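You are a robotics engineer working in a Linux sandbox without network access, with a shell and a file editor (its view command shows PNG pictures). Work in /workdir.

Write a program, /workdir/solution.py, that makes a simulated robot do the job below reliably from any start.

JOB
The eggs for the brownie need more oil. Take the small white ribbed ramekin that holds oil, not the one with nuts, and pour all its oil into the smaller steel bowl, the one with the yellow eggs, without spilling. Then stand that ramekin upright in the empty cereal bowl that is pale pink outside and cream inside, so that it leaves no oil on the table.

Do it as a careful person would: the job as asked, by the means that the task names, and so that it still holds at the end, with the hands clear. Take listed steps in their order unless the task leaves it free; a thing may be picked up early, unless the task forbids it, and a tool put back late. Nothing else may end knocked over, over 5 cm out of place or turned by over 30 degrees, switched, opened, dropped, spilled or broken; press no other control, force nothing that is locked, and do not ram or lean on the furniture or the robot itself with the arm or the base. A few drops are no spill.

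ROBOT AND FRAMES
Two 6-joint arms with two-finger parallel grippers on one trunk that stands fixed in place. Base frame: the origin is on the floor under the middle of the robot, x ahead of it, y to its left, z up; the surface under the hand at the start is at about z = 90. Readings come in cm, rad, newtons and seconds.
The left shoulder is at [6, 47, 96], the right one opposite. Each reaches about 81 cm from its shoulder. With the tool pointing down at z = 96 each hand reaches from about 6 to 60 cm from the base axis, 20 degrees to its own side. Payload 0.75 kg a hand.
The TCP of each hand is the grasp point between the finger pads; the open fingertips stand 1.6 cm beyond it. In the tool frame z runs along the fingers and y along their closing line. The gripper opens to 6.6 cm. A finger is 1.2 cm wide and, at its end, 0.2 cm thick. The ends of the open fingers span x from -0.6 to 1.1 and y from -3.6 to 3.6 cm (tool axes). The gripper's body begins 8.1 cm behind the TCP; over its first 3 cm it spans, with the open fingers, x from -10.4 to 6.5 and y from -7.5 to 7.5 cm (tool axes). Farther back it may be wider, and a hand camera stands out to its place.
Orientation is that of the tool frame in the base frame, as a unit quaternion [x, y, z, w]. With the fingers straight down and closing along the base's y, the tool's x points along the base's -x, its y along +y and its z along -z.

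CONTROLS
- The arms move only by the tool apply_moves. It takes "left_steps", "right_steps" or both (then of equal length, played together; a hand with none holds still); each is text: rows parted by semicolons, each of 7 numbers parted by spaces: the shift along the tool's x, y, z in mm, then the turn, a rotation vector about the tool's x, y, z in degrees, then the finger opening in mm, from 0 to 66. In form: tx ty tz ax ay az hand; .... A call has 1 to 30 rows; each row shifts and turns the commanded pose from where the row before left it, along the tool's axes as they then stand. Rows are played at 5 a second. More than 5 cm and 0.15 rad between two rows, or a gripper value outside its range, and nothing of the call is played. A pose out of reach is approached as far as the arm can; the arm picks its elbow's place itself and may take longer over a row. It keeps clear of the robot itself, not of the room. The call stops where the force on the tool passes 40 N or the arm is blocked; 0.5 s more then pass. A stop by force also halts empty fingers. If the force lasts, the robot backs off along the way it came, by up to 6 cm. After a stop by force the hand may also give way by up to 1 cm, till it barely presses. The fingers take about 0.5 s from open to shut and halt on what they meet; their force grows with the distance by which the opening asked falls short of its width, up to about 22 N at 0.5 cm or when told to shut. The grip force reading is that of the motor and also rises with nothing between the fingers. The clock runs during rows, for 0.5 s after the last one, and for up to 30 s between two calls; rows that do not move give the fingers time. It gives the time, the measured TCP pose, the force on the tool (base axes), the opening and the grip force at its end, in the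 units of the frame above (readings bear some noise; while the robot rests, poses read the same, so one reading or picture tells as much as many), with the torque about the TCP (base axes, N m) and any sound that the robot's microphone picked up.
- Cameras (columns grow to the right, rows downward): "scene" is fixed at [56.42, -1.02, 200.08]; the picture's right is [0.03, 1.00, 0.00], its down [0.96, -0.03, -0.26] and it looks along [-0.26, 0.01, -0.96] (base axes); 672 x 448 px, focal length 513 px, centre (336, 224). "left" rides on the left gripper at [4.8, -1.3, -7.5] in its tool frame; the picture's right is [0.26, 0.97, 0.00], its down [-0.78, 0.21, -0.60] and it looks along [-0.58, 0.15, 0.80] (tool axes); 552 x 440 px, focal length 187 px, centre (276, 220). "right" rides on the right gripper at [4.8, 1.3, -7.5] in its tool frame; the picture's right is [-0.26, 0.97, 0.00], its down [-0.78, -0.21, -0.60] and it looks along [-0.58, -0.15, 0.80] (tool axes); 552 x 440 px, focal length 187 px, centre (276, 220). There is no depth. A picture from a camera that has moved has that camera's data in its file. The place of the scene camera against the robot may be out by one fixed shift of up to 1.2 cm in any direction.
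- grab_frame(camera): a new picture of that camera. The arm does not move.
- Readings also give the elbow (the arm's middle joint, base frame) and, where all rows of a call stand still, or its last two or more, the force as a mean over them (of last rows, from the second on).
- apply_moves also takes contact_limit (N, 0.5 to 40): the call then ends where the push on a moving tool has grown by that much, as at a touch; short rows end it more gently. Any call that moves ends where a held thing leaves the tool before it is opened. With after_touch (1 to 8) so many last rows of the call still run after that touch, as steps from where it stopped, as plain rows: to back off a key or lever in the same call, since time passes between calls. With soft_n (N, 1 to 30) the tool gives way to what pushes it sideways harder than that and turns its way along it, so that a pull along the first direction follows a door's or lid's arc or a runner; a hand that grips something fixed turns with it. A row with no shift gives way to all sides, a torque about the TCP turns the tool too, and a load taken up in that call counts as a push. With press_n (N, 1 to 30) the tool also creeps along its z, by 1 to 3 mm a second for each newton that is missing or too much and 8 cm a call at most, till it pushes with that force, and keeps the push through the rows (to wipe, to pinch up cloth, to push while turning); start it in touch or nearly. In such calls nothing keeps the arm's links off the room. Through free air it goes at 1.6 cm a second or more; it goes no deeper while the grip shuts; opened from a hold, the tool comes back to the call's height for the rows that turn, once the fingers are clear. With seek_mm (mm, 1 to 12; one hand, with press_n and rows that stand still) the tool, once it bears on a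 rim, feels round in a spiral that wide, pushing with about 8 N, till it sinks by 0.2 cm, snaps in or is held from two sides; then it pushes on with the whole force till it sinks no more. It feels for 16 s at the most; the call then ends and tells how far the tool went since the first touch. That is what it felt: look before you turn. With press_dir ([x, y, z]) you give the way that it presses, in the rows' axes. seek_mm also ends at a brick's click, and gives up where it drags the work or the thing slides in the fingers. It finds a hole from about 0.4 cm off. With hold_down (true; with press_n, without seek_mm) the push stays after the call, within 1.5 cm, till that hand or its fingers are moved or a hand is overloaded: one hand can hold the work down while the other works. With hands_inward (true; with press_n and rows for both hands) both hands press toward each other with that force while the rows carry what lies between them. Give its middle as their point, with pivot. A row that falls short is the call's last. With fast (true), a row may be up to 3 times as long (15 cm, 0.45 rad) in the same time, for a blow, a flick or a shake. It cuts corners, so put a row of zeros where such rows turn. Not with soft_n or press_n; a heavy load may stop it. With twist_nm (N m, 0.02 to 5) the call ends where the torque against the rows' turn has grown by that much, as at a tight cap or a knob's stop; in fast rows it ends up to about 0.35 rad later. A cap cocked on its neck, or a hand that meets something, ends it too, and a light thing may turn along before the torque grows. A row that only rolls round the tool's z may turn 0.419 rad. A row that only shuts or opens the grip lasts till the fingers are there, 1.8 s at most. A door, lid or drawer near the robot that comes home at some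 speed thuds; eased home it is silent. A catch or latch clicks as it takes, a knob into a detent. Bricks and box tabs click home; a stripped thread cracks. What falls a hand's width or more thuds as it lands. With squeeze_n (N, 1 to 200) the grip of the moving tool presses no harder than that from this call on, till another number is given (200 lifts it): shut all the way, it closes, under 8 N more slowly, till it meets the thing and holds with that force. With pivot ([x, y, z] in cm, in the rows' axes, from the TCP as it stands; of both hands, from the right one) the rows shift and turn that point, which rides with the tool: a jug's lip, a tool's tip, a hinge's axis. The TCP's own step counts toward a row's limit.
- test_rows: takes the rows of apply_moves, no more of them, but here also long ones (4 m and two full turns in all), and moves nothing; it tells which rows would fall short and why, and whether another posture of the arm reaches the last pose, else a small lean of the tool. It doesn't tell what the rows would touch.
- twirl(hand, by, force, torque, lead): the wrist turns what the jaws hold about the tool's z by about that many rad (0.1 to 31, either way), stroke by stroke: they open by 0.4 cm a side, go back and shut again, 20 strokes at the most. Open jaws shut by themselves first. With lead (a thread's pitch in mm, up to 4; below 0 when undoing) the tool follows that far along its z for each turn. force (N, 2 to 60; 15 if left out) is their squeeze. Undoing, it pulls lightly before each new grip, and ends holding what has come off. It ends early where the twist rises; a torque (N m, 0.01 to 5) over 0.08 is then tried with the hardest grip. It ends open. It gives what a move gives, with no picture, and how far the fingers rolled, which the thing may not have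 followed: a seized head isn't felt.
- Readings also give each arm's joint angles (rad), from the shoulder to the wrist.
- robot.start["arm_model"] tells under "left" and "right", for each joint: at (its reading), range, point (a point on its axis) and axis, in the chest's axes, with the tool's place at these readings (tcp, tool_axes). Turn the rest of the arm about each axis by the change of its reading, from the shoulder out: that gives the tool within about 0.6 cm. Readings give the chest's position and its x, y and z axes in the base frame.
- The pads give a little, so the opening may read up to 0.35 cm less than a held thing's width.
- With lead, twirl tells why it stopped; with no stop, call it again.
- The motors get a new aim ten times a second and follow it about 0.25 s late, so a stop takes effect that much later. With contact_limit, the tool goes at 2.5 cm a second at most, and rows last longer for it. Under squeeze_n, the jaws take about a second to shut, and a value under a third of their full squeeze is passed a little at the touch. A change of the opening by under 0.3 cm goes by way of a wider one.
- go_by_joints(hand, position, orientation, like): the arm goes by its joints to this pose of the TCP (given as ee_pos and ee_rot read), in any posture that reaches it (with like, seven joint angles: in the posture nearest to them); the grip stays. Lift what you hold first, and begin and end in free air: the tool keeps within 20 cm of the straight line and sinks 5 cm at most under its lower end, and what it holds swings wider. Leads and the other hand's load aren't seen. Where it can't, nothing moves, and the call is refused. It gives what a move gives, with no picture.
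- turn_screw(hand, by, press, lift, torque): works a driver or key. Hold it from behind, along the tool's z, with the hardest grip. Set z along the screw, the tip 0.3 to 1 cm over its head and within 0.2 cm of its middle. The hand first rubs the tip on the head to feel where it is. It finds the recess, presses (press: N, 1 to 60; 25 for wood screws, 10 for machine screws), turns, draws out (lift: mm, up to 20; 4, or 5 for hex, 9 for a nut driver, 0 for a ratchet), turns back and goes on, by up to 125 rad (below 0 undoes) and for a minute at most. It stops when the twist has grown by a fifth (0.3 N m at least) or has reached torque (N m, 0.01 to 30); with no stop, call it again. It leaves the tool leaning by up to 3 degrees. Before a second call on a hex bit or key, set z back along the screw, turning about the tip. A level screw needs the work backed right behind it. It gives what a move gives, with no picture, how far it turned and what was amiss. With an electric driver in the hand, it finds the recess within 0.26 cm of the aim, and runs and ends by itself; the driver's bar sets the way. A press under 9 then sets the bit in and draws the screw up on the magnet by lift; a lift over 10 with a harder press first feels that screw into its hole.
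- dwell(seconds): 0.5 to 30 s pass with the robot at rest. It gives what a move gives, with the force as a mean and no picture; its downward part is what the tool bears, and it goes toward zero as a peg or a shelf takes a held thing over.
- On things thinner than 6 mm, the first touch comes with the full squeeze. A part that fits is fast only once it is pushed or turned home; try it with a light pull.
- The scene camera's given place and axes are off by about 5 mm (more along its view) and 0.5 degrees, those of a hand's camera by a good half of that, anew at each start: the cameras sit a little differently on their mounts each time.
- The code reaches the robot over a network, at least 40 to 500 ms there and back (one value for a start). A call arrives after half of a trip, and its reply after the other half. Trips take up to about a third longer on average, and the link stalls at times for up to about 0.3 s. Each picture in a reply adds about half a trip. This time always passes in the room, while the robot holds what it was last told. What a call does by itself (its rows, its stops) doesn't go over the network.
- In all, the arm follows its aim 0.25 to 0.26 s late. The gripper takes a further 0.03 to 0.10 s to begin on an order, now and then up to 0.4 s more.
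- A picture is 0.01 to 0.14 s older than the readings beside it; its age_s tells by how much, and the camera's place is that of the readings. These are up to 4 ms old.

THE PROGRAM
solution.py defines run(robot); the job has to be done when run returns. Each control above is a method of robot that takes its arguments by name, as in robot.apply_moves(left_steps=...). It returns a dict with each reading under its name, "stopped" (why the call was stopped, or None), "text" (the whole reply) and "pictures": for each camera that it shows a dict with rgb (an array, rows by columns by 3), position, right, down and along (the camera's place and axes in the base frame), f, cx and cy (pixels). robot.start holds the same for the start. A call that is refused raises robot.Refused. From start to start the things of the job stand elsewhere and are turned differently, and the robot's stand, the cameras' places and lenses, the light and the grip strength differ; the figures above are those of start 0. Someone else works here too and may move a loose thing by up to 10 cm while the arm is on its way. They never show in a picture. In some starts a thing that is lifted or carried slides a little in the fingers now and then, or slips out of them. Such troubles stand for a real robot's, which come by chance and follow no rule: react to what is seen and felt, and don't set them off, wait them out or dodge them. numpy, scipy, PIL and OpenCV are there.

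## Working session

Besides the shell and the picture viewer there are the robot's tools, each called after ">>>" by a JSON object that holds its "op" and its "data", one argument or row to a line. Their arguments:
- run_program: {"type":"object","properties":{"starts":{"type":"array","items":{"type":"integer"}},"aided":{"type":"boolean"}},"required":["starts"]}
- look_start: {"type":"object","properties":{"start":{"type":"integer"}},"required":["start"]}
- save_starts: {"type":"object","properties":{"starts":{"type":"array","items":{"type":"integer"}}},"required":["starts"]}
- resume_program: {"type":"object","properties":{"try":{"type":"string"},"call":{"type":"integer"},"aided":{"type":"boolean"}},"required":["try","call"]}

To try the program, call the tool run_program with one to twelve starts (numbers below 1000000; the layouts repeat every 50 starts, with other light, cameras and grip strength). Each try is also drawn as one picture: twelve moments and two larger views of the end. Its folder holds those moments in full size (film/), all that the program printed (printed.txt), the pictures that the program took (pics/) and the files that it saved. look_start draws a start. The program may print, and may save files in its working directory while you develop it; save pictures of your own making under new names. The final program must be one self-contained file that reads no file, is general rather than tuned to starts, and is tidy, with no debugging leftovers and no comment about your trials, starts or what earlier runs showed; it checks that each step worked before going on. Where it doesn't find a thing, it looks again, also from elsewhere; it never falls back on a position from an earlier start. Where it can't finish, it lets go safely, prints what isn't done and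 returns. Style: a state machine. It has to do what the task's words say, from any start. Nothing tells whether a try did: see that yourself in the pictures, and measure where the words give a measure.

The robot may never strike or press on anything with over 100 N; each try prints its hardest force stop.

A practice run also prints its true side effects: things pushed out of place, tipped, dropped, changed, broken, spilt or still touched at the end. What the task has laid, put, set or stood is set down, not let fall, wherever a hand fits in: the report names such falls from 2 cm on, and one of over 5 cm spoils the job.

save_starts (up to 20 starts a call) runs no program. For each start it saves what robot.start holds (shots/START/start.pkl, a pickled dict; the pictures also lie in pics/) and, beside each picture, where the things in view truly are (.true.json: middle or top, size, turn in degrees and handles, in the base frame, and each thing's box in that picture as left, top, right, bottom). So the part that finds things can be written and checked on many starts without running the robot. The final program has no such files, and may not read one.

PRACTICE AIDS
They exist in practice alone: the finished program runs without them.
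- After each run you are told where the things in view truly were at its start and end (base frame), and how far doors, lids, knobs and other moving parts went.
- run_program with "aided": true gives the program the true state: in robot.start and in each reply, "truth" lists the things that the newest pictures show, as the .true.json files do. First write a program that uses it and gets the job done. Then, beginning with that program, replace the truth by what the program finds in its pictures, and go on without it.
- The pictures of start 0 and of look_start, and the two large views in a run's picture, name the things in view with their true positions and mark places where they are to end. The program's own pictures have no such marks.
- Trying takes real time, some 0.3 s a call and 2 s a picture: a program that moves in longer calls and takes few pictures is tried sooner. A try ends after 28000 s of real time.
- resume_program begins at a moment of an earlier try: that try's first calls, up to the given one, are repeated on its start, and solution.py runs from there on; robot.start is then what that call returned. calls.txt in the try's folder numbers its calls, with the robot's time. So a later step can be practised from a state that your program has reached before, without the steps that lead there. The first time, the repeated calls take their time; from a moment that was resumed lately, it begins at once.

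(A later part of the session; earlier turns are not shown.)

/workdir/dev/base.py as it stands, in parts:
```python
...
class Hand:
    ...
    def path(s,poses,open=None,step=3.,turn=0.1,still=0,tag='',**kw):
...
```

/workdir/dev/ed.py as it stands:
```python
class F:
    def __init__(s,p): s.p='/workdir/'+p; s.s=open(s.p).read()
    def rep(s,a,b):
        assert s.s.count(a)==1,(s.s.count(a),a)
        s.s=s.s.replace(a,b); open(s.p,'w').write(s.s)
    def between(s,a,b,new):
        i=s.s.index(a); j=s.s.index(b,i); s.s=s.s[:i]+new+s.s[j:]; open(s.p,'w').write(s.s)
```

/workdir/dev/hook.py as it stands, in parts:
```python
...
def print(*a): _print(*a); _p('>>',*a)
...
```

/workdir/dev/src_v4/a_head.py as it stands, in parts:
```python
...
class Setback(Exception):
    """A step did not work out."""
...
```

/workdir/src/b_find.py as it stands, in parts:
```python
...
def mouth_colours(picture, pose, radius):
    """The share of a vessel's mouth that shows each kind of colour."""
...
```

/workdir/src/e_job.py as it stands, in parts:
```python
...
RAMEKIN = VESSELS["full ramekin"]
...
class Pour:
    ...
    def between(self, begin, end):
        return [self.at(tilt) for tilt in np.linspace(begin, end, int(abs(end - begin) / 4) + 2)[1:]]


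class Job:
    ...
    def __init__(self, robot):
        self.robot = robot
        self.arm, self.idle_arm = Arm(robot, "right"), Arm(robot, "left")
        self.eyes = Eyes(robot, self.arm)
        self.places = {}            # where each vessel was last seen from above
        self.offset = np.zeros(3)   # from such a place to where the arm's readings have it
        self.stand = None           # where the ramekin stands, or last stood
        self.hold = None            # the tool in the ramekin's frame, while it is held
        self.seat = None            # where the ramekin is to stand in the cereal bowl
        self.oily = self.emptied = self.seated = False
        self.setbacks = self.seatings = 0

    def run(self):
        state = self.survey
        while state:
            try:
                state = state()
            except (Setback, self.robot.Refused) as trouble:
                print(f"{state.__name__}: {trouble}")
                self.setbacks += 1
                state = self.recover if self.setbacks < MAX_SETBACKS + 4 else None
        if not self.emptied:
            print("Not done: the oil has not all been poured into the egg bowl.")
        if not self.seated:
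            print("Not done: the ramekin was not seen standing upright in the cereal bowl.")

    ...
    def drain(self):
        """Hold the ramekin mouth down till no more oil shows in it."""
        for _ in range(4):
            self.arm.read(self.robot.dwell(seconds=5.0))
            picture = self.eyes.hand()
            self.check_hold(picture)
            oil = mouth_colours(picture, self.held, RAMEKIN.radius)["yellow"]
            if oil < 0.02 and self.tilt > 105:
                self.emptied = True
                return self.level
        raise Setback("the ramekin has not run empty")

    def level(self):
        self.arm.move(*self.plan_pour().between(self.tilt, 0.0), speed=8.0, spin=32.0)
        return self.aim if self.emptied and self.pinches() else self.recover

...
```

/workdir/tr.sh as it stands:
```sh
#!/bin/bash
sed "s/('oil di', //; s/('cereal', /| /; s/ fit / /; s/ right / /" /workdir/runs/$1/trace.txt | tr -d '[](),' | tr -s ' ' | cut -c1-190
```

View /workdir/runs/015_start16/film.png

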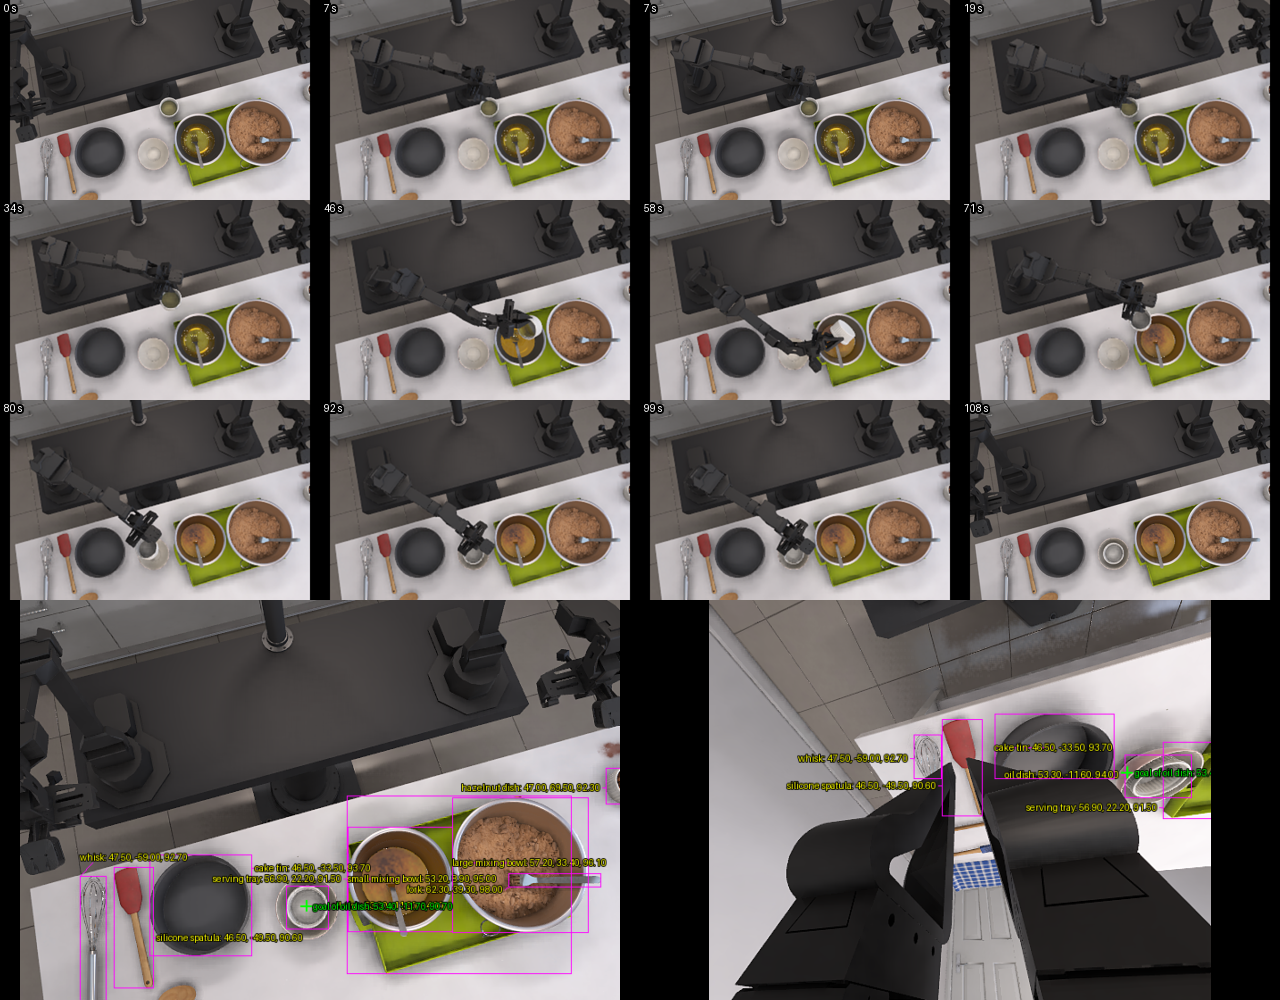

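```bash
cd /workdir && cp -r src dev/src_v5 && python3 - <<'E'
import sys; sys.path.insert(0,'dev')
from ed import F
f=F('src/e_job.py')
f.between('''            oil = mouth_colours(''','''    def level(self)''','''            if self.tilt < 105:
                raise Setback("the ramekin is not mouth down")
            self.drained = mouth_colours(picture, self.held, RAMEKIN.radius)["yellow"] < 0.02
            if self.drained:
                break
        self.emptied = True
        return self.level

''')
f.rep('''        if not self.emptied:
            print("Not done: the oil has not all been poured into the egg bowl.")''','''        if not self.drained:
            print("Not done: the oil has not all been poured into the egg bowl.")''')
f.rep('''        self.oily = self.emptied = self.seated = False
''','''        self.oily = False           # oil has run over its lip, so it would mark the table
        self.emptied = False        # it has been held mouth down over the eggs
        self.drained = False        # no oil showed in it then
        self.seated = False         # it was seen upright in the cereal bowl
''')
E
./mk.sh dev && echo built
```

```text
built
```

>>> {"op": "run_program", "data": {
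  "starts": [50,51,58,62,65,68,100,112,118,116],
  "aided": true
}}

```text
start 50: the program ran to its end; ended at 121 s after 52 calls; force stops 0; side effects: none; picture: runs/017_start50/film.png
truly, at the start (base frame, cm): oil dish middle [30.8, 9.0, 92.3], turned -3.0 degrees; small mixing bowl middle [48.2, 13.9, 95.0], turned 90.0 degrees; pink bowl top [51.8, -7.0, 90.7], turned 96.0 degrees; silicone spatula middle [41.5, -44.5, 90.6], turned -178.0 degrees; whisk middle [42.5, -54.0, 92.7], turned 168.0 degrees; cake tin middle [41.5, -28.5, 93.7], turned 90.0 degrees; fork middle [51.7, 12.1, 95.6], turned 170.0 degrees; serving tray middle [51.9, 27.2, 91.5], turned 90.0 degrees; wooden spoon middle [59.5, -49.5, 90.8], turned 93.0 degrees; large mixing bowl middle [52.2, 38.4, 96.1], turned 90.0 degrees; large hanging ring middle [63.2, 28.3, 99.2], turned to 33.0 degrees (shut 8.0, open 100.0); split ring middle [64.5, 27.9, 97.3], turned to 0.0 degrees (shut -70.0, open 70.0); fork middle [57.3, 44.4, 98.0], turned -111.0 degrees; cereal bowl middle [51.8, -7.0, 93.1], turned 96.0 degrees
truly, at the end (base frame, cm): oil dish middle [51.3, -6.9, 94.0], turned -29.0 degrees; small mixing bowl middle [48.2, 13.9, 95.0], turned 90.0 degrees; pink bowl top [51.5, -6.8, 90.7], turned 96.0 degrees; silicone spatula middle [41.5, -44.5, 90.6], turned -178.0 degrees; whisk middle [42.5, -54.0, 92.7], turned 168.0 degrees; large mixing bowl middle [52.2, 38.4, 96.1], turned 90.0 degrees; fork middle [57.3, 44.3, 98.0], turned -110.0 degrees; cake tin middle [41.5, -28.5, 93.7], turned 90.0 degrees; hazelnut dish middle [42.0, 74.5, 92.3], turned 90.0 degrees; serving tray middle [51.9, 27.2, 91.5], turned 90.0 degrees; wooden spoon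 middle [59.5, -49.5, 90.8], turned 93.0 degrees; large hanging ring middle [63.2, 28.4, 99.2], turned to 34.8 degrees (shut 8.0, open 100.0); cocoa tin middle [34.0, 85.0, 96.3], turned 75.0 degrees
truly, parts that move: large hanging ring turns from 8 (shut) to 100 (open) degrees: 33 at the start, 33 to 34.8 on the way, 34.8 at the end; split ring turns from -70 (shut) to 70 (open) degrees: 0 at the start, 0 to 0 on the way, 0 at the end; small hanging ring turns from 8 (shut) to 100 (open) degrees: 90 at the start, 90 to 90 on the way, 90 at the end

start 51: the program ran to its end; ended at 107 s after 47 calls; force stops 0; side effects: none; picture: runs/017_start51/film.png
truly, at the start (base frame, cm): oil dish middle [36.0, -0.3, 92.3], turned -7.0 degrees; small mixing bowl middle [53.2, 8.9, 95.0], turned 90.0 degrees; pink bowl top [50.9, -13.2, 90.7], turned 101.0 degrees; silicone spatula middle [46.5, -49.5, 90.6], turned -178.0 degrees; cake tin middle [46.5, -33.5, 93.7], turned 90.0 degrees; whisk middle [47.5, -59.0, 92.7], turned 168.0 degrees; large mixing bowl middle [57.2, 33.4, 96.1], turned 90.0 degrees; lid middle [39.0, 80.0, 102.0], turned 75.0 degrees; hazelnut dish middle [47.0, 69.5, 92.3], turned 90.0 degrees; fork middle [62.3, 39.4, 98.0], turned -111.0 degrees; cocoa tin middle [39.0, 80.0, 96.3], turned 75.0 degrees; wooden spoon middle [64.5, -54.5, 90.8], turned 93.0 degrees; serving tray middle [56.9, 22.2, 91.5], turned 90.0 degrees
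truly, at the end (base frame, cm): oil dish middle [50.9, -13.3, 94.1], turned -24.0 degrees; small mixing bowl middle [53.2, 8.9, 95.0], turned 90.0 degrees; pink bowl top [50.9, -13.2, 90.7], turned 101.0 degrees; silicone spatula middle [46.5, -49.5, 90.6], turned -178.0 degrees; cake tin middle [46.5, -33.5, 93.7], turned 90.0 degrees; whisk middle [47.5, -59.0, 92.7], turned 168.0 degrees; large mixing bowl middle [57.2, 33.4, 96.1], turned 90.0 degrees; lid middle [39.0, 80.0, 102.0], turned 75.0 degrees; hazelnut dish middle [47.0, 69.5, 92.3], turned 90.0 degrees; fork middle [62.3, 39.3, 98.0], turned -110.0 degrees; cocoa tin middle [39.0, 80.0, 96.3], turned 75.0 degrees; serving tray middle [56.9, 22.2, 91.5], turned 90.0 degrees; wooden spoon middle [64.5, -54.5, 90.8], turned 93.0 degrees
truly, parts that move: large hanging ring turns from 8 (shut) to 100 (open) degrees: 33 at the start, 33 to 34.6 on the way, 34.6 at the end; small hanging ring turns from 8 (shut) to 100 (open) degrees: 90 at the start, 90 to 90 on the way, 90 at the end; split ring turns from -70 (shut) to 70 (open) degrees: 0 at the start, 0 to 0 on the way, 0 at the end

start 58: the program ran to its end; ended at 104 s after 48 calls; force stops 0; side effects: none; picture: runs/017_start58/film.png
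truly, at the start (base frame, cm): oil dish middle [37.2, 1.0, 92.3], turned 90.0 degrees; small mixing bowl middle [53.2, 8.9, 95.0], turned 90.0 degrees; pink bowl top [49.1, -14.4, 90.7], turned 90.0 degrees; cereal bowl middle [49.1, -14.4, 93.1], turned 90.0 degrees; lid middle [39.0, 80.0, 102.0], turned 75.0 degrees; large mixing bowl middle [57.2, 33.4, 96.1], turned 90.0 degrees; fork middle [62.3, 39.4, 98.0], turned -111.0 degrees; cake tin middle [46.5, -33.5, 93.7], turned 90.0 degrees; cocoa tin middle [39.0, 80.0, 96.3], turned 75.0 degrees; fork middle [56.7, 7.1, 95.6], turned 170.0 degrees
truly, at the end (base frame, cm): oil dish middle [49.0, -14.5, 94.0], turned 76.0 degrees; small mixing bowl middle [53.2, 8.9, 95.0], turned 90.0 degrees; pink bowl top [48.9, -14.5, 90.7], turned 88.0 degrees; silicone spatula middle [46.5, -49.5, 90.6], turned -178.0 degrees; cake tin middle [46.5, -33.5, 93.7], turned 90.0 degrees; whisk middle [47.5, -59.0, 92.7], turned 168.0 degrees; lid middle [39.0, 80.0, 102.0], turned 75.0 degrees; large mixing bowl middle [57.2, 33.4, 96.1], turned 90.0 degrees; fork middle [62.3, 39.3, 98.0], turned -110.0 degrees; cocoa tin middle [39.0, 80.0, 96.3], turned 75.0 degrees; wooden spoon middle [64.5, -54.5, 90.8], turned 93.0 degrees
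truly, parts that move: large hanging ring turns from 8 (shut) to 100 (open) degrees: 33 at the start, 33 to 34.5 on the way, 34.5 at the end; split ring turns from -70 (shut) to 70 (open) degrees: 0 at the start, 0 to 0 on the way, 0 at the end; small hanging ring turns from 8 (shut) to 100 (open) degrees: 90 at the start, 90 to 90 on the way, 90 at the end

start 62: the program ran to its end; ended at 109 s after 49 calls; force stops 0; side effects: none; picture: runs/017_start62/film.png
truly, at the start (base frame, cm): oil dish middle [32.2, 6.0, 92.3], turned 90.0 degrees; small mixing bowl middle [48.2, 13.9, 95.0], turned 90.0 degrees; pink bowl top [42.7, -8.4, 90.7], turned -16.0 degrees; silicone spatula middle [41.5, -44.5, 90.6], turned -178.0 degrees; whisk middle [42.5, -54.0, 92.7], turned 168.0 degrees; cake tin middle [41.5, -28.5, 93.7], turned 90.0 degrees; fork middle [51.7, 12.1, 95.6], turned 170.0 degrees; wooden spoon middle [59.5, -49.5, 90.8], turned 93.0 degrees; cereal bowl middle [42.7, -8.4, 93.1], turned -16.0 degrees; serving tray middle [51.9, 27.2, 91.5], turned 90.0 degrees; large mixing bowl middle [52.2, 38.4, 96.1], turned 90.0 degrees
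truly, at the end (base frame, cm): oil dish middle [43.0, -8.6, 94.0], turned 76.0 degrees; small mixing bowl middle [48.2, 13.9, 95.0], turned 90.0 degrees; pink bowl top [42.8, -8.4, 90.7], turned -16.0 degrees; silicone spatula middle [41.5, -44.5, 90.6], turned -178.0 degrees; whisk middle [42.5, -54.0, 92.7], turned 168.0 degrees; large mixing bowl middle [52.2, 38.4, 96.1], turned 90.0 degrees; cake tin middle [41.5, -28.5, 93.7], turned 90.0 degrees; fork middle [57.3, 44.3, 98.0], turned -110.0 degrees; hazelnut dish middle [42.0, 74.5, 92.3], turned 90.0 degrees; serving tray middle [51.9, 27.2, 91.5], turned 90.0 degrees; wooden spoon middle [59.5, -49.5, 90.8], turned 93.0 degrees; large hanging ring middle [63.2, 28.4, 99.2], turned to 34.6 degrees (shut 8.0, open 100.0); cocoa tin middle [34.0, 85.0, 96.3], turned 75.0 degrees; split ring middle [64.5, 28.0, 97.3], turned to 0.0 degrees (shut -70.0, open 70.0)
truly, parts that move: large hanging ring turns from 8 (shut) to 100 (open) degrees: 33 at the start, 33 to 34.6 on the way, 34.6 at the end; split ring turns from -70 (shut) to 70 (open) degrees: 0 at the start, 0 to 0 on the way, 0 at the end; small hanging ring turns from 8 (shut) to 100 (open) degrees: 90 at the start, 90 to 90 on the way, 90 at the end

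start 65: the program ran to its end; ended at 109 s after 50 calls; force stops 0; side effects: none; picture: runs/017_start65/film.png
truly, at the start (base frame, cm): oil dish middle [35.9, 6.9, 92.3], turned 175.0 degrees; small mixing bowl middle [53.2, 8.9, 95.0], turned 90.0 degrees; pink bowl top [43.7, -13.9, 90.7], turned 175.0 degrees; silicone spatula middle [46.5, -49.5, 90.6], turned -178.0 degrees; cake tin middle [46.5, -33.5, 93.7], turned 90.0 degrees; whisk middle [47.5, -59.0, 92.7], turned 168.0 degrees; large mixing bowl middle [57.2, 33.4, 96.1], turned 90.0 degrees; lid middle [39.0, 80.0, 102.0], turned 75.0 degrees; hazelnut dish middle [47.0, 69.5, 92.3], turned 90.0 degrees; fork middle [62.3, 39.4, 98.0], turned -111.0 degrees; cocoa tin middle [39.0, 80.0, 96.3], turned 75.0 degrees; small hanging ring middle [45.3, 15.1, 96.5], turned to 90.0 degrees (shut 8.0, open 100.0); cereal bowl middle [43.7, -13.9, 93.1], turned 175.0 degrees; wooden spoon middle [64.5, -54.5, 90.8], turned 93.0 degrees; serving tray middle [56.9, 22.2, 91.5], turned 90.0 degrees
truly, at the end (base frame, cm): oil dish middle [43.7, -13.9, 94.1], turned 164.0 degrees; small mixing bowl middle [53.2, 8.9, 95.0], turned 90.0 degrees; pink bowl top [43.7, -13.9, 90.7], turned 176.0 degrees; silicone spatula middle [46.5, -49.5, 90.6], turned -178.0 degrees; cake tin middle [46.5, -33.5, 93.7], turned 90.0 degrees; whisk middle [47.5, -59.0, 92.7], turned 168.0 degrees; large mixing bowl middle [57.2, 33.4, 96.1], turned 90.0 degrees; lid middle [39.0, 80.0, 102.0], turned 75.0 degrees; hazelnut dish middle [47.0, 69.5, 92.3], turned 90.0 degrees; fork middle [62.3, 39.3, 98.0], turned -110.0 degrees; cocoa tin middle [39.0, 80.0, 96.3], turned 75.0 degrees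; small hanging ring middle [45.3, 15.1, 96.5], turned to 90.0 degrees (shut 8.0, open 100.0); cereal bowl middle [43.7, -13.9, 93.1], turned 176.0 degrees; wooden spoon middle [64.5, -54.5, 90.8], turned 93.0 degrees; serving tray middle [56.9, 22.2, 91.5], turned 90.0 degrees
truly, parts that move: small hanging ring turns from 8 (shut) to 100 (open) degrees: 90 at the start, 90 to 90 on the way, 90 at the end

start 68: the program ran to its end; ended at 116 s after 52 calls; force stops 0; side effects: none; picture: runs/017_start68/film.png
truly, at the start (base frame, cm): oil dish middle [30.7, 10.5, 92.3], turned -5.0 degrees; small mixing bowl middle [48.2, 13.9, 95.0], turned 90.0 degrees; pink bowl top [40.3, -6.8, 90.7], turned -176.0 degrees; small hanging ring middle [40.3, 20.1, 96.5], turned to 90.0 degrees (shut 8.0, open 100.0); silicone spatula middle [41.5, -44.5, 90.6], turned -178.0 degrees; whisk middle [42.5, -54.0, 92.7], turned 168.0 degrees; cake tin middle [41.5, -28.5, 93.7], turned 90.0 degrees; fork middle [51.7, 12.1, 95.6], turned 170.0 degrees; serving tray middle [51.9, 27.2, 91.5], turned 90.0 degrees; large mixing bowl middle [52.2, 38.4, 96.1], turned 90.0 degrees; wooden spoon middle [59.5, -49.5, 90.8], turned 93.0 degrees; cereal bowl middle [40.3, -6.8, 93.1], turned -176.0 degrees; large hanging ring middle [63.2, 28.3, 99.2], turned to 33.0 degrees (shut 8.0, open 100.0); split ring middle [64.5, 27.9, 97.3], turned to 0.0 degrees (shut -70.0, open 70.0); fork middle [57.3, 44.4, 98.0], turned -111.0 degrees
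truly, at the end (base frame, cm): oil dish middle [40.7, -7.2, 94.1], turned -18.0 degrees; small mixing bowl middle [48.2, 13.9, 95.0], turned 90.0 degrees; pink bowl top [40.5, -7.0, 90.7], turned -176.0 degrees; silicone spatula middle [41.5, -44.5, 90.6], turned -178.0 degrees; whisk middle [42.5, -54.0, 92.7], turned 168.0 degrees; large mixing bowl middle [52.2, 38.4, 96.1], turned 90.0 degrees; cake tin middle [41.5, -28.5, 93.7], turned 90.0 degrees; fork middle [57.3, 44.3, 98.0], turned -110.0 degrees; small hanging ring middle [40.3, 20.1, 96.5], turned to 90.0 degrees (shut 8.0, open 100.0); hazelnut dish middle [42.0, 74.5, 92.3], turned 90.0 degrees; wooden spoon middle [59.5, -49.5, 90.8], turned 93.0 degrees; serving tray middle [51.9, 27.2, 91.5], turned 90.0 degrees; large hanging ring middle [63.2, 28.4, 99.2], turned to 34.8 degrees (shut 8.0, open 100.0); cocoa tin middle [34.0, 85.0, 96.3], turned 75.0 degrees; split ring middle [64.5, 28.0, 97.3], turned to 0.0 degrees (shut -70.0, open 70.0)
truly, parts that move: small hanging ring turns from 8 (shut) to 100 (open) degrees: 90 at the start, 90 to 90 on the way, 90 at the end; large hanging ring turns from 8 (shut) to 100 (open) degrees: 33 at the start, 33 to 34.8 on the way, 34.8 at the end; split ring turns from -70 (shut) to 70 (open) degrees: 0 at the start, 0 to 0 on the way, 0 at the end

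start 100: the program ran to its end; ended at 261 s after 159 calls; force stops 0; side effects: oil dish tipped; spilled 43 ml or g; oil dish was dropped, not set down; something was spilt; picture: runs/017_start100/film.png
truly, at the start (base frame, cm): oil dish middle [30.8, 9.0, 92.3], turned -3.0 degrees; small mixing bowl middle [48.2, 13.9, 95.0], turned 90.0 degrees; pink bowl top [51.8, -7.0, 90.7], turned 96.0 degrees; small hanging ring middle [40.3, 20.1, 96.5], turned to 90.0 degrees (shut 8.0, open 100.0); silicone spatula middle [41.5, -44.5, 90.6], turned -178.0 degrees; whisk middle [42.5, -54.0, 92.7], turned 168.0 degrees; cake tin middle [41.5, -28.5, 93.7], turned 90.0 degrees; fork middle [51.7, 12.1, 95.6], turned 170.0 degrees; serving tray middle [51.9, 27.2, 91.5], turned 90.0 degrees; wooden spoon middle [59.5, -49.5, 90.8], turned 93.0 degrees; large mixing bowl middle [52.2, 38.4, 96.1], turned 90.0 degrees; large hanging ring middle [63.2, 28.3, 99.2], turned to 33.0 degrees (shut 8.0, open 100.0); fork middle [57.3, 44.4, 98.0], turned -111.0 degrees; cereal bowl middle [51.8, -7.0, 93.1], turned 96.0 degrees
truly, at the end (base frame, cm): oil dish middle [29.9, 40.6, 4.4], turned 81.0 degrees; small mixing bowl middle [48.2, 13.9, 95.0], turned 90.0 degrees; pink bowl top [51.8, -7.0, 90.7], turned 96.0 degrees; silicone spatula middle [41.5, -44.5, 90.6], turned -178.0 degrees; whisk middle [42.5, -54.0, 92.7], turned 168.0 degrees; large mixing bowl middle [52.2, 38.4, 96.1], turned 90.0 degrees; cake tin middle [41.5, -28.5, 93.7], turned 90.0 degrees; fork middle [57.3, 44.4, 98.0], turned -111.0 degrees; small hanging ring middle [40.3, 20.1, 96.5], turned to 90.0 degrees (shut 8.0, open 100.0); wooden spoon middle [59.5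, -49.5, 90.8], turned 93.0 degrees; hazelnut dish middle [42.0, 74.5, 92.3], turned 90.0 degrees; serving tray middle [51.9, 27.2, 91.5], turned 90.0 degrees; large hanging ring middle [63.2, 28.3, 99.2], turned to 33.0 degrees (shut 8.0, open 100.0)
truly, parts that move: small hanging ring turns from 8 (shut) to 100 (open) degrees: 90 at the start, 90 to 90 on the way, 90 at the end; large hanging ring turns from 8 (shut) to 100 (open) degrees: 33 at the start, 33 to 33 on the way, 33 at the end
pour: the ramekin has slid in the fingers
lift: stopped in row 12 (right hand): the held thing left the tool; the commanded pose is now the measured one
survey: no camera shows the full ramekin
survey: no camera shows the full ramekin
survey: no camera shows the full ramekin
survey: no camera shows the full ramekin
survey: no camera shows the full ramekin
survey: no camera shows the full ramekin
survey: no camera shows the full ramekin
survey: no camera shows the full ramekin
Not done: the oil has not all been poured into the egg bowl.
Not done: the ramekin was not seen standing upright in the cereal bowl.

start 112: the program ran to its end; ended at 111 s after 50 calls; force stops 0; side effects: none; picture: runs/017_start112/film.png
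truly, at the start (base frame, cm): oil dish middle [32.2, 6.0, 92.3], turned 90.0 degrees; small mixing bowl middle [48.2, 13.9, 95.0], turned 90.0 degrees; pink bowl top [42.7, -8.4, 90.7], turned -16.0 degrees; silicone spatula middle [41.5, -44.5, 90.6], turned -178.0 degrees; whisk middle [42.5, -54.0, 92.7], turned 168.0 degrees; cake tin middle [41.5, -28.5, 93.7], turned 90.0 degrees; fork middle [51.7, 12.1, 95.6], turned 170.0 degrees; wooden spoon middle [59.5, -49.5, 90.8], turned 93.0 degrees; cereal bowl middle [42.7, -8.4, 93.1], turned -16.0 degrees; serving tray middle [51.9, 27.2, 91.5], turned 90.0 degrees; large mixing bowl middle [52.2, 38.4, 96.1], turned 90.0 degrees
truly, at the end (base frame, cm): oil dish middle [43.0, -8.6, 94.0], turned 77.0 degrees; small mixing bowl middle [48.2, 13.9, 95.0], turned 90.0 degrees; pink bowl top [42.7, -8.5, 90.7], turned -15.0 degrees; silicone spatula middle [41.5, -44.5, 90.6], turned -178.0 degrees; whisk middle [42.5, -54.0, 92.7], turned 168.0 degrees; large mixing bowl middle [52.2, 38.4, 96.1], turned 90.0 degrees; cake tin middle [41.5, -28.5, 93.7], turned 90.0 degrees; fork middle [57.3, 44.3, 98.0], turned -110.0 degrees; hazelnut dish middle [42.0, 74.5, 92.3], turned 90.0 degrees; serving tray middle [51.9, 27.2, 91.5], turned 90.0 degrees; wooden spoon middle [59.5, -49.5, 90.8], turned 93.0 degrees; large hanging ring middle [63.2, 28.4, 99.2], turned to 34.7 degrees (shut 8.0, open 100.0); cocoa tin middle [34.0, 85.0, 96.3], turned 75.0 degrees; split ring middle [64.5, 28.0, 97.3], turned to 0.0 degrees (shut -70.0, open 70.0)
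truly, parts that move: large hanging ring turns from 8 (shut) to 100 (open) degrees: 33 at the start, 33 to 34.7 on the way, 34.7 at the end; split ring turns from -70 (shut) to 70 (open) degrees: 0 at the start, 0 to 0 on the way, 0 at the end; small hanging ring turns from 8 (shut) to 100 (open) degrees: 90 at the start, 90 to 90 on the way, 90 at the end

start 118: the program ran to its end; ended at 107 s after 50 calls; force stops 0; side effects: none; picture: runs/017_start118/film.png
truly, at the start (base frame, cm): oil dish middle [30.7, 10.5, 92.3], turned -5.0 degrees; small mixing bowl middle [48.2, 13.9, 95.0], turned 90.0 degrees; pink bowl top [40.3, -6.8, 90.7], turned -176.0 degrees; silicone spatula middle [41.5, -44.5, 90.6], turned -178.0 degrees; whisk middle [42.5, -54.0, 92.7], turned 168.0 degrees; large mixing bowl middle [52.2, 38.4, 96.1], turned 90.0 degrees; cake tin middle [41.5, -28.5, 93.7], turned 90.0 degrees; fork middle [57.3, 44.4, 98.0], turned -111.0 degrees; small hanging ring middle [40.3, 20.1, 96.5], turned to 90.0 degrees (shut 8.0, open 100.0); hazelnut dish middle [42.0, 74.5, 92.3], turned 90.0 degrees; wooden spoon middle [59.5, -49.5, 90.8], turned 93.0 degrees; serving tray middle [51.9, 27.2, 91.5], turned 90.0 degrees; lid middle [34.0, 85.0, 102.0], turned 75.0 degrees; large hanging ring middle [63.2, 28.3, 99.2], turned to 33.0 degrees (shut 8.0, open 100.0); cocoa tin middle [34.0, 85.0, 96.3], turned 75.0 degrees
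truly, at the end (base frame, cm): oil dish middle [40.6, -7.2, 94.0], turned -9.0 degrees; small mixing bowl middle [48.2, 13.9, 95.0], turned 90.0 degrees; pink bowl top [40.4, -6.9, 90.7], turned -174.0 degrees; silicone spatula middle [41.5, -44.5, 90.6], turned -178.0 degrees; large mixing bowl middle [52.2, 38.4, 96.1], turned 90.0 degrees; whisk middle [42.5, -54.0, 92.7], turned 168.0 degrees; fork middle [57.3, 44.3, 98.0], turned -110.0 degrees; cake tin middle [41.5, -28.5, 93.7], turned 90.0 degrees; small hanging ring middle [40.3, 20.1, 96.5], turned to 90.0 degrees (shut 8.0, open 100.0); hazelnut dish middle [42.0, 74.5, 92.3], turned 90.0 degrees; serving tray middle [51.9, 27.2, 91.5], turned 90.0 degrees; lid middle [34.0, 85.0, 102.0], turned 75.0 degrees; wooden spoon middle [59.5, -49.5, 90.8], turned 93.0 degrees; large hanging ring middle [63.2, 28.4, 99.2], turned to 34.7 degrees (shut 8.0, open 100.0); cocoa tin middle [34.0, 85.0, 96.3], turned 75.0 degrees
truly, parts that move: small hanging ring turns from 8 (shut) to 100 (open) degrees: 90 at the start, 90 to 90 on the way, 90 at the end; large hanging ring turns from 8 (shut) to 100 (open) degrees: 33 at the start, 33 to 34.7 on the way, 34.7 at the end

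start 116: the program ran to its end; ended at 126 s after 50 calls; force stops 0; side effects: none; picture: runs/017_start116/film.png
truly, at the start (base frame, cm): oil dish middle [35.2, 0.8, 92.3], turned 6.0 degrees; small mixing bowl middle [53.2, 8.9, 95.0], turned 90.0 degrees; pink bowl top [53.5, -11.7, 90.7], turned 86.0 degrees; silicone spatula middle [46.5, -49.5, 90.6], turned -178.0 degrees; cake tin middle [46.5, -33.5, 93.7], turned 90.0 degrees; whisk middle [47.5, -59.0, 92.7], turned 168.0 degrees; lid middle [39.0, 80.0, 102.0], turned 75.0 degrees; large mixing bowl middle [57.2, 33.4, 96.1], turned 90.0 degrees; hazelnut dish middle [47.0, 69.5, 92.3], turned 90.0 degrees; fork middle [62.3, 39.4, 98.0], turned -111.0 degrees; cocoa tin middle [39.0, 80.0, 96.3], turned 75.0 degrees; small hanging ring middle [45.3, 15.1, 96.5], turned to 90.0 degrees (shut 8.0, open 100.0); wooden spoon middle [64.5, -54.5, 90.8], turned 93.0 degrees; serving tray middle [56.9, 22.2, 91.5], turned 90.0 degrees
truly, at the end (base frame, cm): oil dish middle [53.2, -11.5, 94.0], turned -12.0 degrees; small mixing bowl middle [53.2, 8.9, 95.0], turned 90.0 degrees; pink bowl top [53.3, -11.5, 90.7], turned 85.0 degrees; silicone spatula middle [46.5, -49.5, 90.6], turned -178.0 degrees; cake tin middle [46.5, -33.5, 93.7], turned 90.0 degrees; whisk middle [47.5, -59.0, 92.7], turned 168.0 degrees; lid middle [39.0, 80.0, 102.0], turned 75.0 degrees; large mixing bowl middle [57.2, 33.4, 96.1], turned 90.0 degrees; hazelnut dish middle [47.0, 69.5, 92.3], turned 90.0 degrees; fork middle [62.3, 39.3, 98.0], turned -110.0 degrees; cocoa tin middle [39.0, 80.0, 96.3], turned 75.0 degrees; small hanging ring middle [45.3, 15.1, 96.5], turned to 90.0 degrees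 (shut 8.0, open 100.0); wooden spoon middle [64.5, -54.5, 90.8], turned 93.0 degrees; serving tray middle [56.9, 22.2, 91.5], turned 90.0 degrees
truly, parts that move: small hanging ring turns from 8 (shut) to 100 (open) degrees: 90 at the start, 90 to 90 on the way, 90 at the end
```

```bash
cd /workdir && ./tr.sh 017_start100 | sed -n '/== grasp/,$p' | head -78; for r in runs/01[1-7]*; do ./tr.sh $(basename $r) | grep -A9 '^!!.*left the tool' | grep '!!\|^ mv\|pic' | head -20 | cut -c1-110 | sed "s/^/$(basename $r) /"; done
```

```text
== grasp
 mv 12 r t 22.2 27.7 10.1 97. err -0.26 -0.13 -0.78 F 2. 2. 6. w 3.0 el 1.22 lead -34 -4 -17 8
 mv 13 r t 23.9 27.7 10.1 97. err 0.19 0.1 -0.27 F -1. 2. -6. w 3.0 el 1.21 lead -40 -4 -12 8
 mv 14 r t 26.3 27.6 10.1 94.1 err -0.01 0.01 -0.08 F 3. 2. 6. w 3.0 el 1.28 lead -40 -4 -12 8
 mv 15 r t 27.9 27.6 10.1 93.8 err -0. -0.11 -0.39 F 1. 3. 6. w 3.0 el 1.29 lead -40 -4 -12 2
 mv 16 r t 29.4 27.6 10.1 93.8 err 0.03 0.06 0.14 F -2. -2. -8. w 3.0 el 1.28 lead -41 -4 -8 2
== lift
 mv 20 r t 35.5 27.6 10.2 96.7 err -0.09 0.09 0.2 F 1. 2. -12. w 0.6 el 1.22 lead -40 -4 -7 2
 pic 21 30.6 9.6 94.9 4 | 51.8 -7.0 93.1 0
 held 31.35 8.64 96.89 d 0.14 0.33 -0.49 ax 3.5 -3.4 sc 0.70 hold -0.07 4.14 -0.32 -2. -3.6
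 mv 22 r t 39.6 27.4 9.9 107. err -0.11 0.07 -0.14 F -8. -23. -11. w 0.6 el 0.94 lead -40 -1 -14 2
== carry
 pic 23 30.5 9.3 104.8 4 | 51.8 -7.0 93.1 0
 held 31.09 8.33 106.86 d -0.02 -0.02 0.02 ax 2.8 -3.4 sc 0.71 hold -0.04 4.13 -0.29 -2.3 -2.8
 mv 24 r t 43.5 36.4 7.3 107.5 err -0.14 0.22 0.13 F -15. -26. -14. w 0.57 el 0.68 lead -40 -6 -3 2
 pic 25 scene 39.7 6.6 105.8 3 | 51.8 -7.0 93.1 0
 find egg 48.8 13.8
== pour
 mv 26 r t 46.2 39. 12.5 108.8 err -0.08 0.07 0.26 F 2. 3. 4. w 0.56 el 0.66 lead -40 -7 -3 5
 pic 27 42.3 12.7 106.3 24 | 51.8 -7.0 93.1 0
 held 42.69 11.01 107.98 d 0.12 0.27 -0.62 ax 1.3 -23.6 sc 0.72 hold -0.13 4.25 0.3 -6.4 -4.1
>> pour: the ramekin has slid in the fingers
== recover
== put_back
 mv 28 r t 49.9 36.4 8.5 117.1 err -0.17 0.13 -0.21 F 7. 10. -2. w 0.56 el 0.66 lead -44 -7 -3 5
 mv 29 r t 52.5 37.4 10.3 108.6 err -0.28 0.13 0.68 F 6. 10. 6. w 0.55 el 0.93 lead -44 -7 -3 14
 mv 30 r t 56.1 27.4 9.7 101.7 err -0.15 0.21 0.15 F -6. -16. -5. w 0.55 el 0.94 lead -44 -5 -4 14
 mv 31 r t 58.6 27.4 9.7 97.7 err -0.04 -0.01 -0.38 F 1. 4. 5. w 0.55 el 1.07 lead -44 -7 -4 10
 mv 32 r t 60.4 27.4 9.7 95.9 err -0.02 -0. -0.12 F 1. 2. 5. w 0.55 el 1.11 lead -44 -10 -4 13
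 mv 33 r t 62.4 27.4 9.7 94.7 err -0.13 0.17 0.28 F 0. 5. 7. w 0.55 el 1.14 lead -44 -10 -4 13
 pic 34 30.6 9.1 92.4 1 | 51.8 -7.0 93.1 0
 pic 36 30.6 9.1 92.3 0 | 51.8 -7.0 93.1 0
 mv 37 r t 67.5 27.2 9.9 100.5 err -0.21 0.14 -0.52 F -3. -7. -7. w 1.05 el 0.99 lead -44 -10 -4 13
== recover
== survey
== withdraw
 mv 38 r t 70.3 26.2 7.5 107. err -0.18 0.19 -0.22 F 1. 4. -6. w 1.05 el 0.92 lead -49 -10 0 13
 mv 39 r t 75.5 30. -47. 118. err -0.31 0.17 0.31 F -8. 2. -12. w 1.05 el 1.50 lead -49 -10 0 13
 pic 41 scene 30.6 9.1 92.3 0
 find full 31.2 8.8
 find cere 52.2 -7. 
 find egg 48.8 13.6
== approach
 mv 43 r t 85.2 26.5 8.5 102. err 0.06 -0.15 0.14 F 2. 2. 6. w 6.59 el 1.24 lead -49 -5 0 13
 pic 44 scene 30.6 9.1 92.3 0 | 51.8 -7.0 93.1 0
 find full 31.2 8.8
 pic 45 30.6 9.1 92.3 0 | 51.8 -7.0 93.1 0
 full 30.95 8.14 94.18 d -0.25 -0.66 -0.42 ax 1.1 0.2 sc 0.62
 mv 46 r t 89.4 27.4 10.1 98.2 err 0.14 -0.1 -0.18 F -8. -18. -2. w 6.59 el 1.20 lead -49 -5 -5 13
 pic 47 scene 30.6 9.1 92.3 0 | 51.8 -7.0 93.1 0
 find full 31. 9.
 pic 48 30.6 9.1 92.3 0 | 51.8 -7.0 93.1 0
 full 31.04 8.25 94.34 d 0.09 0.11 0.15 ax 1.3 0.1 sc 0.60
== grasp
 mv 50 r t 93.9 27.4 10.2 97.1 err -0.19 -0.19 -0.47 F 2. 3. 5. w 3.02 el 1.23 lead -49 -5 -5 4
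 mv 51 r t 95.5 27.4 10.2 97.1 err -0.11 0.08 0.21 F -1. 0. -8. w 3.02 el 1.21 lead -49 -5 -2 4
 mv 52 r t 98.0 27.4 10.2 94.2 err -0.01 0.15 0.05 F 1. 3. 6. w 3.02 el 1.27 lead -49 -5 -2 4
 mv 53 r t 99.6 27.4 10.2 93.9 err 0.04 0.09 0.23 F 5. 12. 3. w 3.02 el 1.27 lead -49 -5 -2 9
== lift
 mv 57 r t 105.5 27.6 10.3 96.5 err 0.06 0.04 0.26 F 1. 1. -12. w 0.64 el 1.23 lead -45 -5 -4 9
 pic 58 30.7 9.5 94.9 4 | 51.8 -7.0 93.1 0
 held 31.39 8.5 96.88 d 0.12 0.23 -0.39 ax 3. -3.5 sc 0.70 hold 0.03 4.16 -0.39 -1.7 -3.2
!! 59 't: 109.6' 'heard: thud' 'stopped in row 12 right hand: the held thing left the tool; the commanded pose is now the measured one'
 mv 59 r t 109.6 27.6 10.1 107. err -0.05 0.06 -0.89 F 3. 13. 6. w 0.02 el 0.97 lead -45 -5 -4 9
>> lift: stopped in row 12 right hand: the held thing left the tool; the commanded pose is now the measured one
== recover
 pic 60 28.5 33.2 4.5 82 | 51.8 -7.0 93.1 0
 pic 62 29.9 40.6 4.4 87 | 51.8 -7.0 93.1 0
== survey
== withdraw
 mv 63 r t 117.2 30. -47. 118. err -0.45 -0.19 -0.19 F -9. 1. -11. w 0.55 el 1.52 lead -45 -5 -4 9
 pic 65 scene 29.9 40.6 4.4 87
 find full None
 find cere 52.2 -7. 
 find egg 48.8 13.6
 pic 66 scene 29.9 40.6 4.4 87
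 find full None
 mv 67 r t 123.2 51.1 -30.6 116. err -0.14 -0.12 0.48 F -17. -6. -13. w 6.59 el 0.95 lead -45 9 -18 9
011_start12 !! 15 't: 32.3' 'stopped in row 9 right hand: the held thing left the tool; the commanded pose is now the meas
011_start12  mv 15 r t 32.3 28.2 9.2 96.8 err 0.18 0.18 0.72 F 2. 4. 1. w 0.01 el 1.33 lead -34 -3 -9 8
011_start12  pic 16 33.0 6.5 92.3 0 | 42.7 -8.4 93.1 0
011_start12  pic 18 33.0 6.5 92.3 0 | 42.7 -8.4 93.1 0
011_start12  mv 19 r t 37.9 28.4 9.4 103. err 0.02 -0.1 0.58 F 0. 1. -8. w 0.6 el 1.20 lead -34 -3 -9 8
011_start12  mv 20 r t 40.1 28.4 9.3 107. err -0.03 -0.06 0.53 F -5. -15. -8. w 0.6 el 1.09 lead -34 -3 -10 8
011_start12  mv 21 r t 45.7 30. -47. 118. err -0.27 -0.16 0.03 F -9. 1. -12. w 0.6 el 1.50 lead -34 -3 -10 8
011_start12 !! 40 't: 84.9' 'stopped in row 9 right hand: the held thing left the tool; the commanded pose is now the meas
011_start12  mv 40 r t 84.9 28.3 10. 97.7 err -0.33 0.16 1.68 F -0. 1. 1. w 0.0 el 1.28 lead -34 13 -2 3
011_start12  pic 41 31.5 7.8 92.3 0 | 42.7 -8.4 93.1 0
011_start12  pic 43 31.5 7.8 92.3 0 | 42.7 -8.4 93.1 0
011_start12  mv 44 r t 89.9 28. 10.2 107. err -0.36 0.01 -0.26 F -6. -17. -7. w 0.61 el 1.07 lead -34 13 -13 3
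011_start12  mv 45 r t 95.5 30. -47. 118. err 0.08 0.01 -0.22 F -8. 2. -12. w 0.61 el 1.49 lead -34 13 -13 3
011_start12  pic 47 scene 31.5 7.8 92.3 0
013_start12 !! 20 't: 37.4' 'stopped in row 7 right hand: the held thing left the tool; the commanded pose is now the meas
013_start12  mv 20 r t 37.4 28.2 9.3 107. err -0.07 0.12 -5.2 F 3. 6. 6. w 0.0 el 1.24 lead -36 -5 1 10
013_start12  pic 21 32.5 6.0 92.3 0 | 42.7 -8.4 93.1 0
013_start12  pic 23 32.5 6.0 92.3 0 | 42.7 -8.4 93.1 0
013_start12  mv 24 r t 41.9 28.1 9.4 107. err -0.16 -0.08 -0.38 F -5. -14. -7. w 0.59 el 1.10 lead -36 2 -13 10
013_start12  mv 25 r t 47.5 30. -47. 118. err -0.38 -0.23 -0.26 F -9. 1. -12. w 0.59 el 1.51 lead -36 2 -13 10
013_start12  pic 27 scene 32.5 6.0 92.3 0
017_start100 !! 59 't: 109.6' 'heard: thud' 'stopped in row 12 right hand: the held thing left the tool; the commanded pose
017_start100  mv 59 r t 109.6 27.6 10.1 107. err -0.05 0.06 -0.89 F 3. 13. 6. w 0.02 el 0.97 lead -45 -5 -4 9
017_start100  pic 60 28.5 33.2 4.5 82 | 51.8 -7.0 93.1 0
017_start100  pic 62 29.9 40.6 4.4 87 | 51.8 -7.0 93.1 0
017_start100  mv 63 r t 117.2 30. -47. 118. err -0.45 -0.19 -0.19 F -9. 1. -11. w 0.55 el 1.52 lead -45 -5 -4 9
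017_start100  pic 65 scene 29.9 40.6 4.4 87
```

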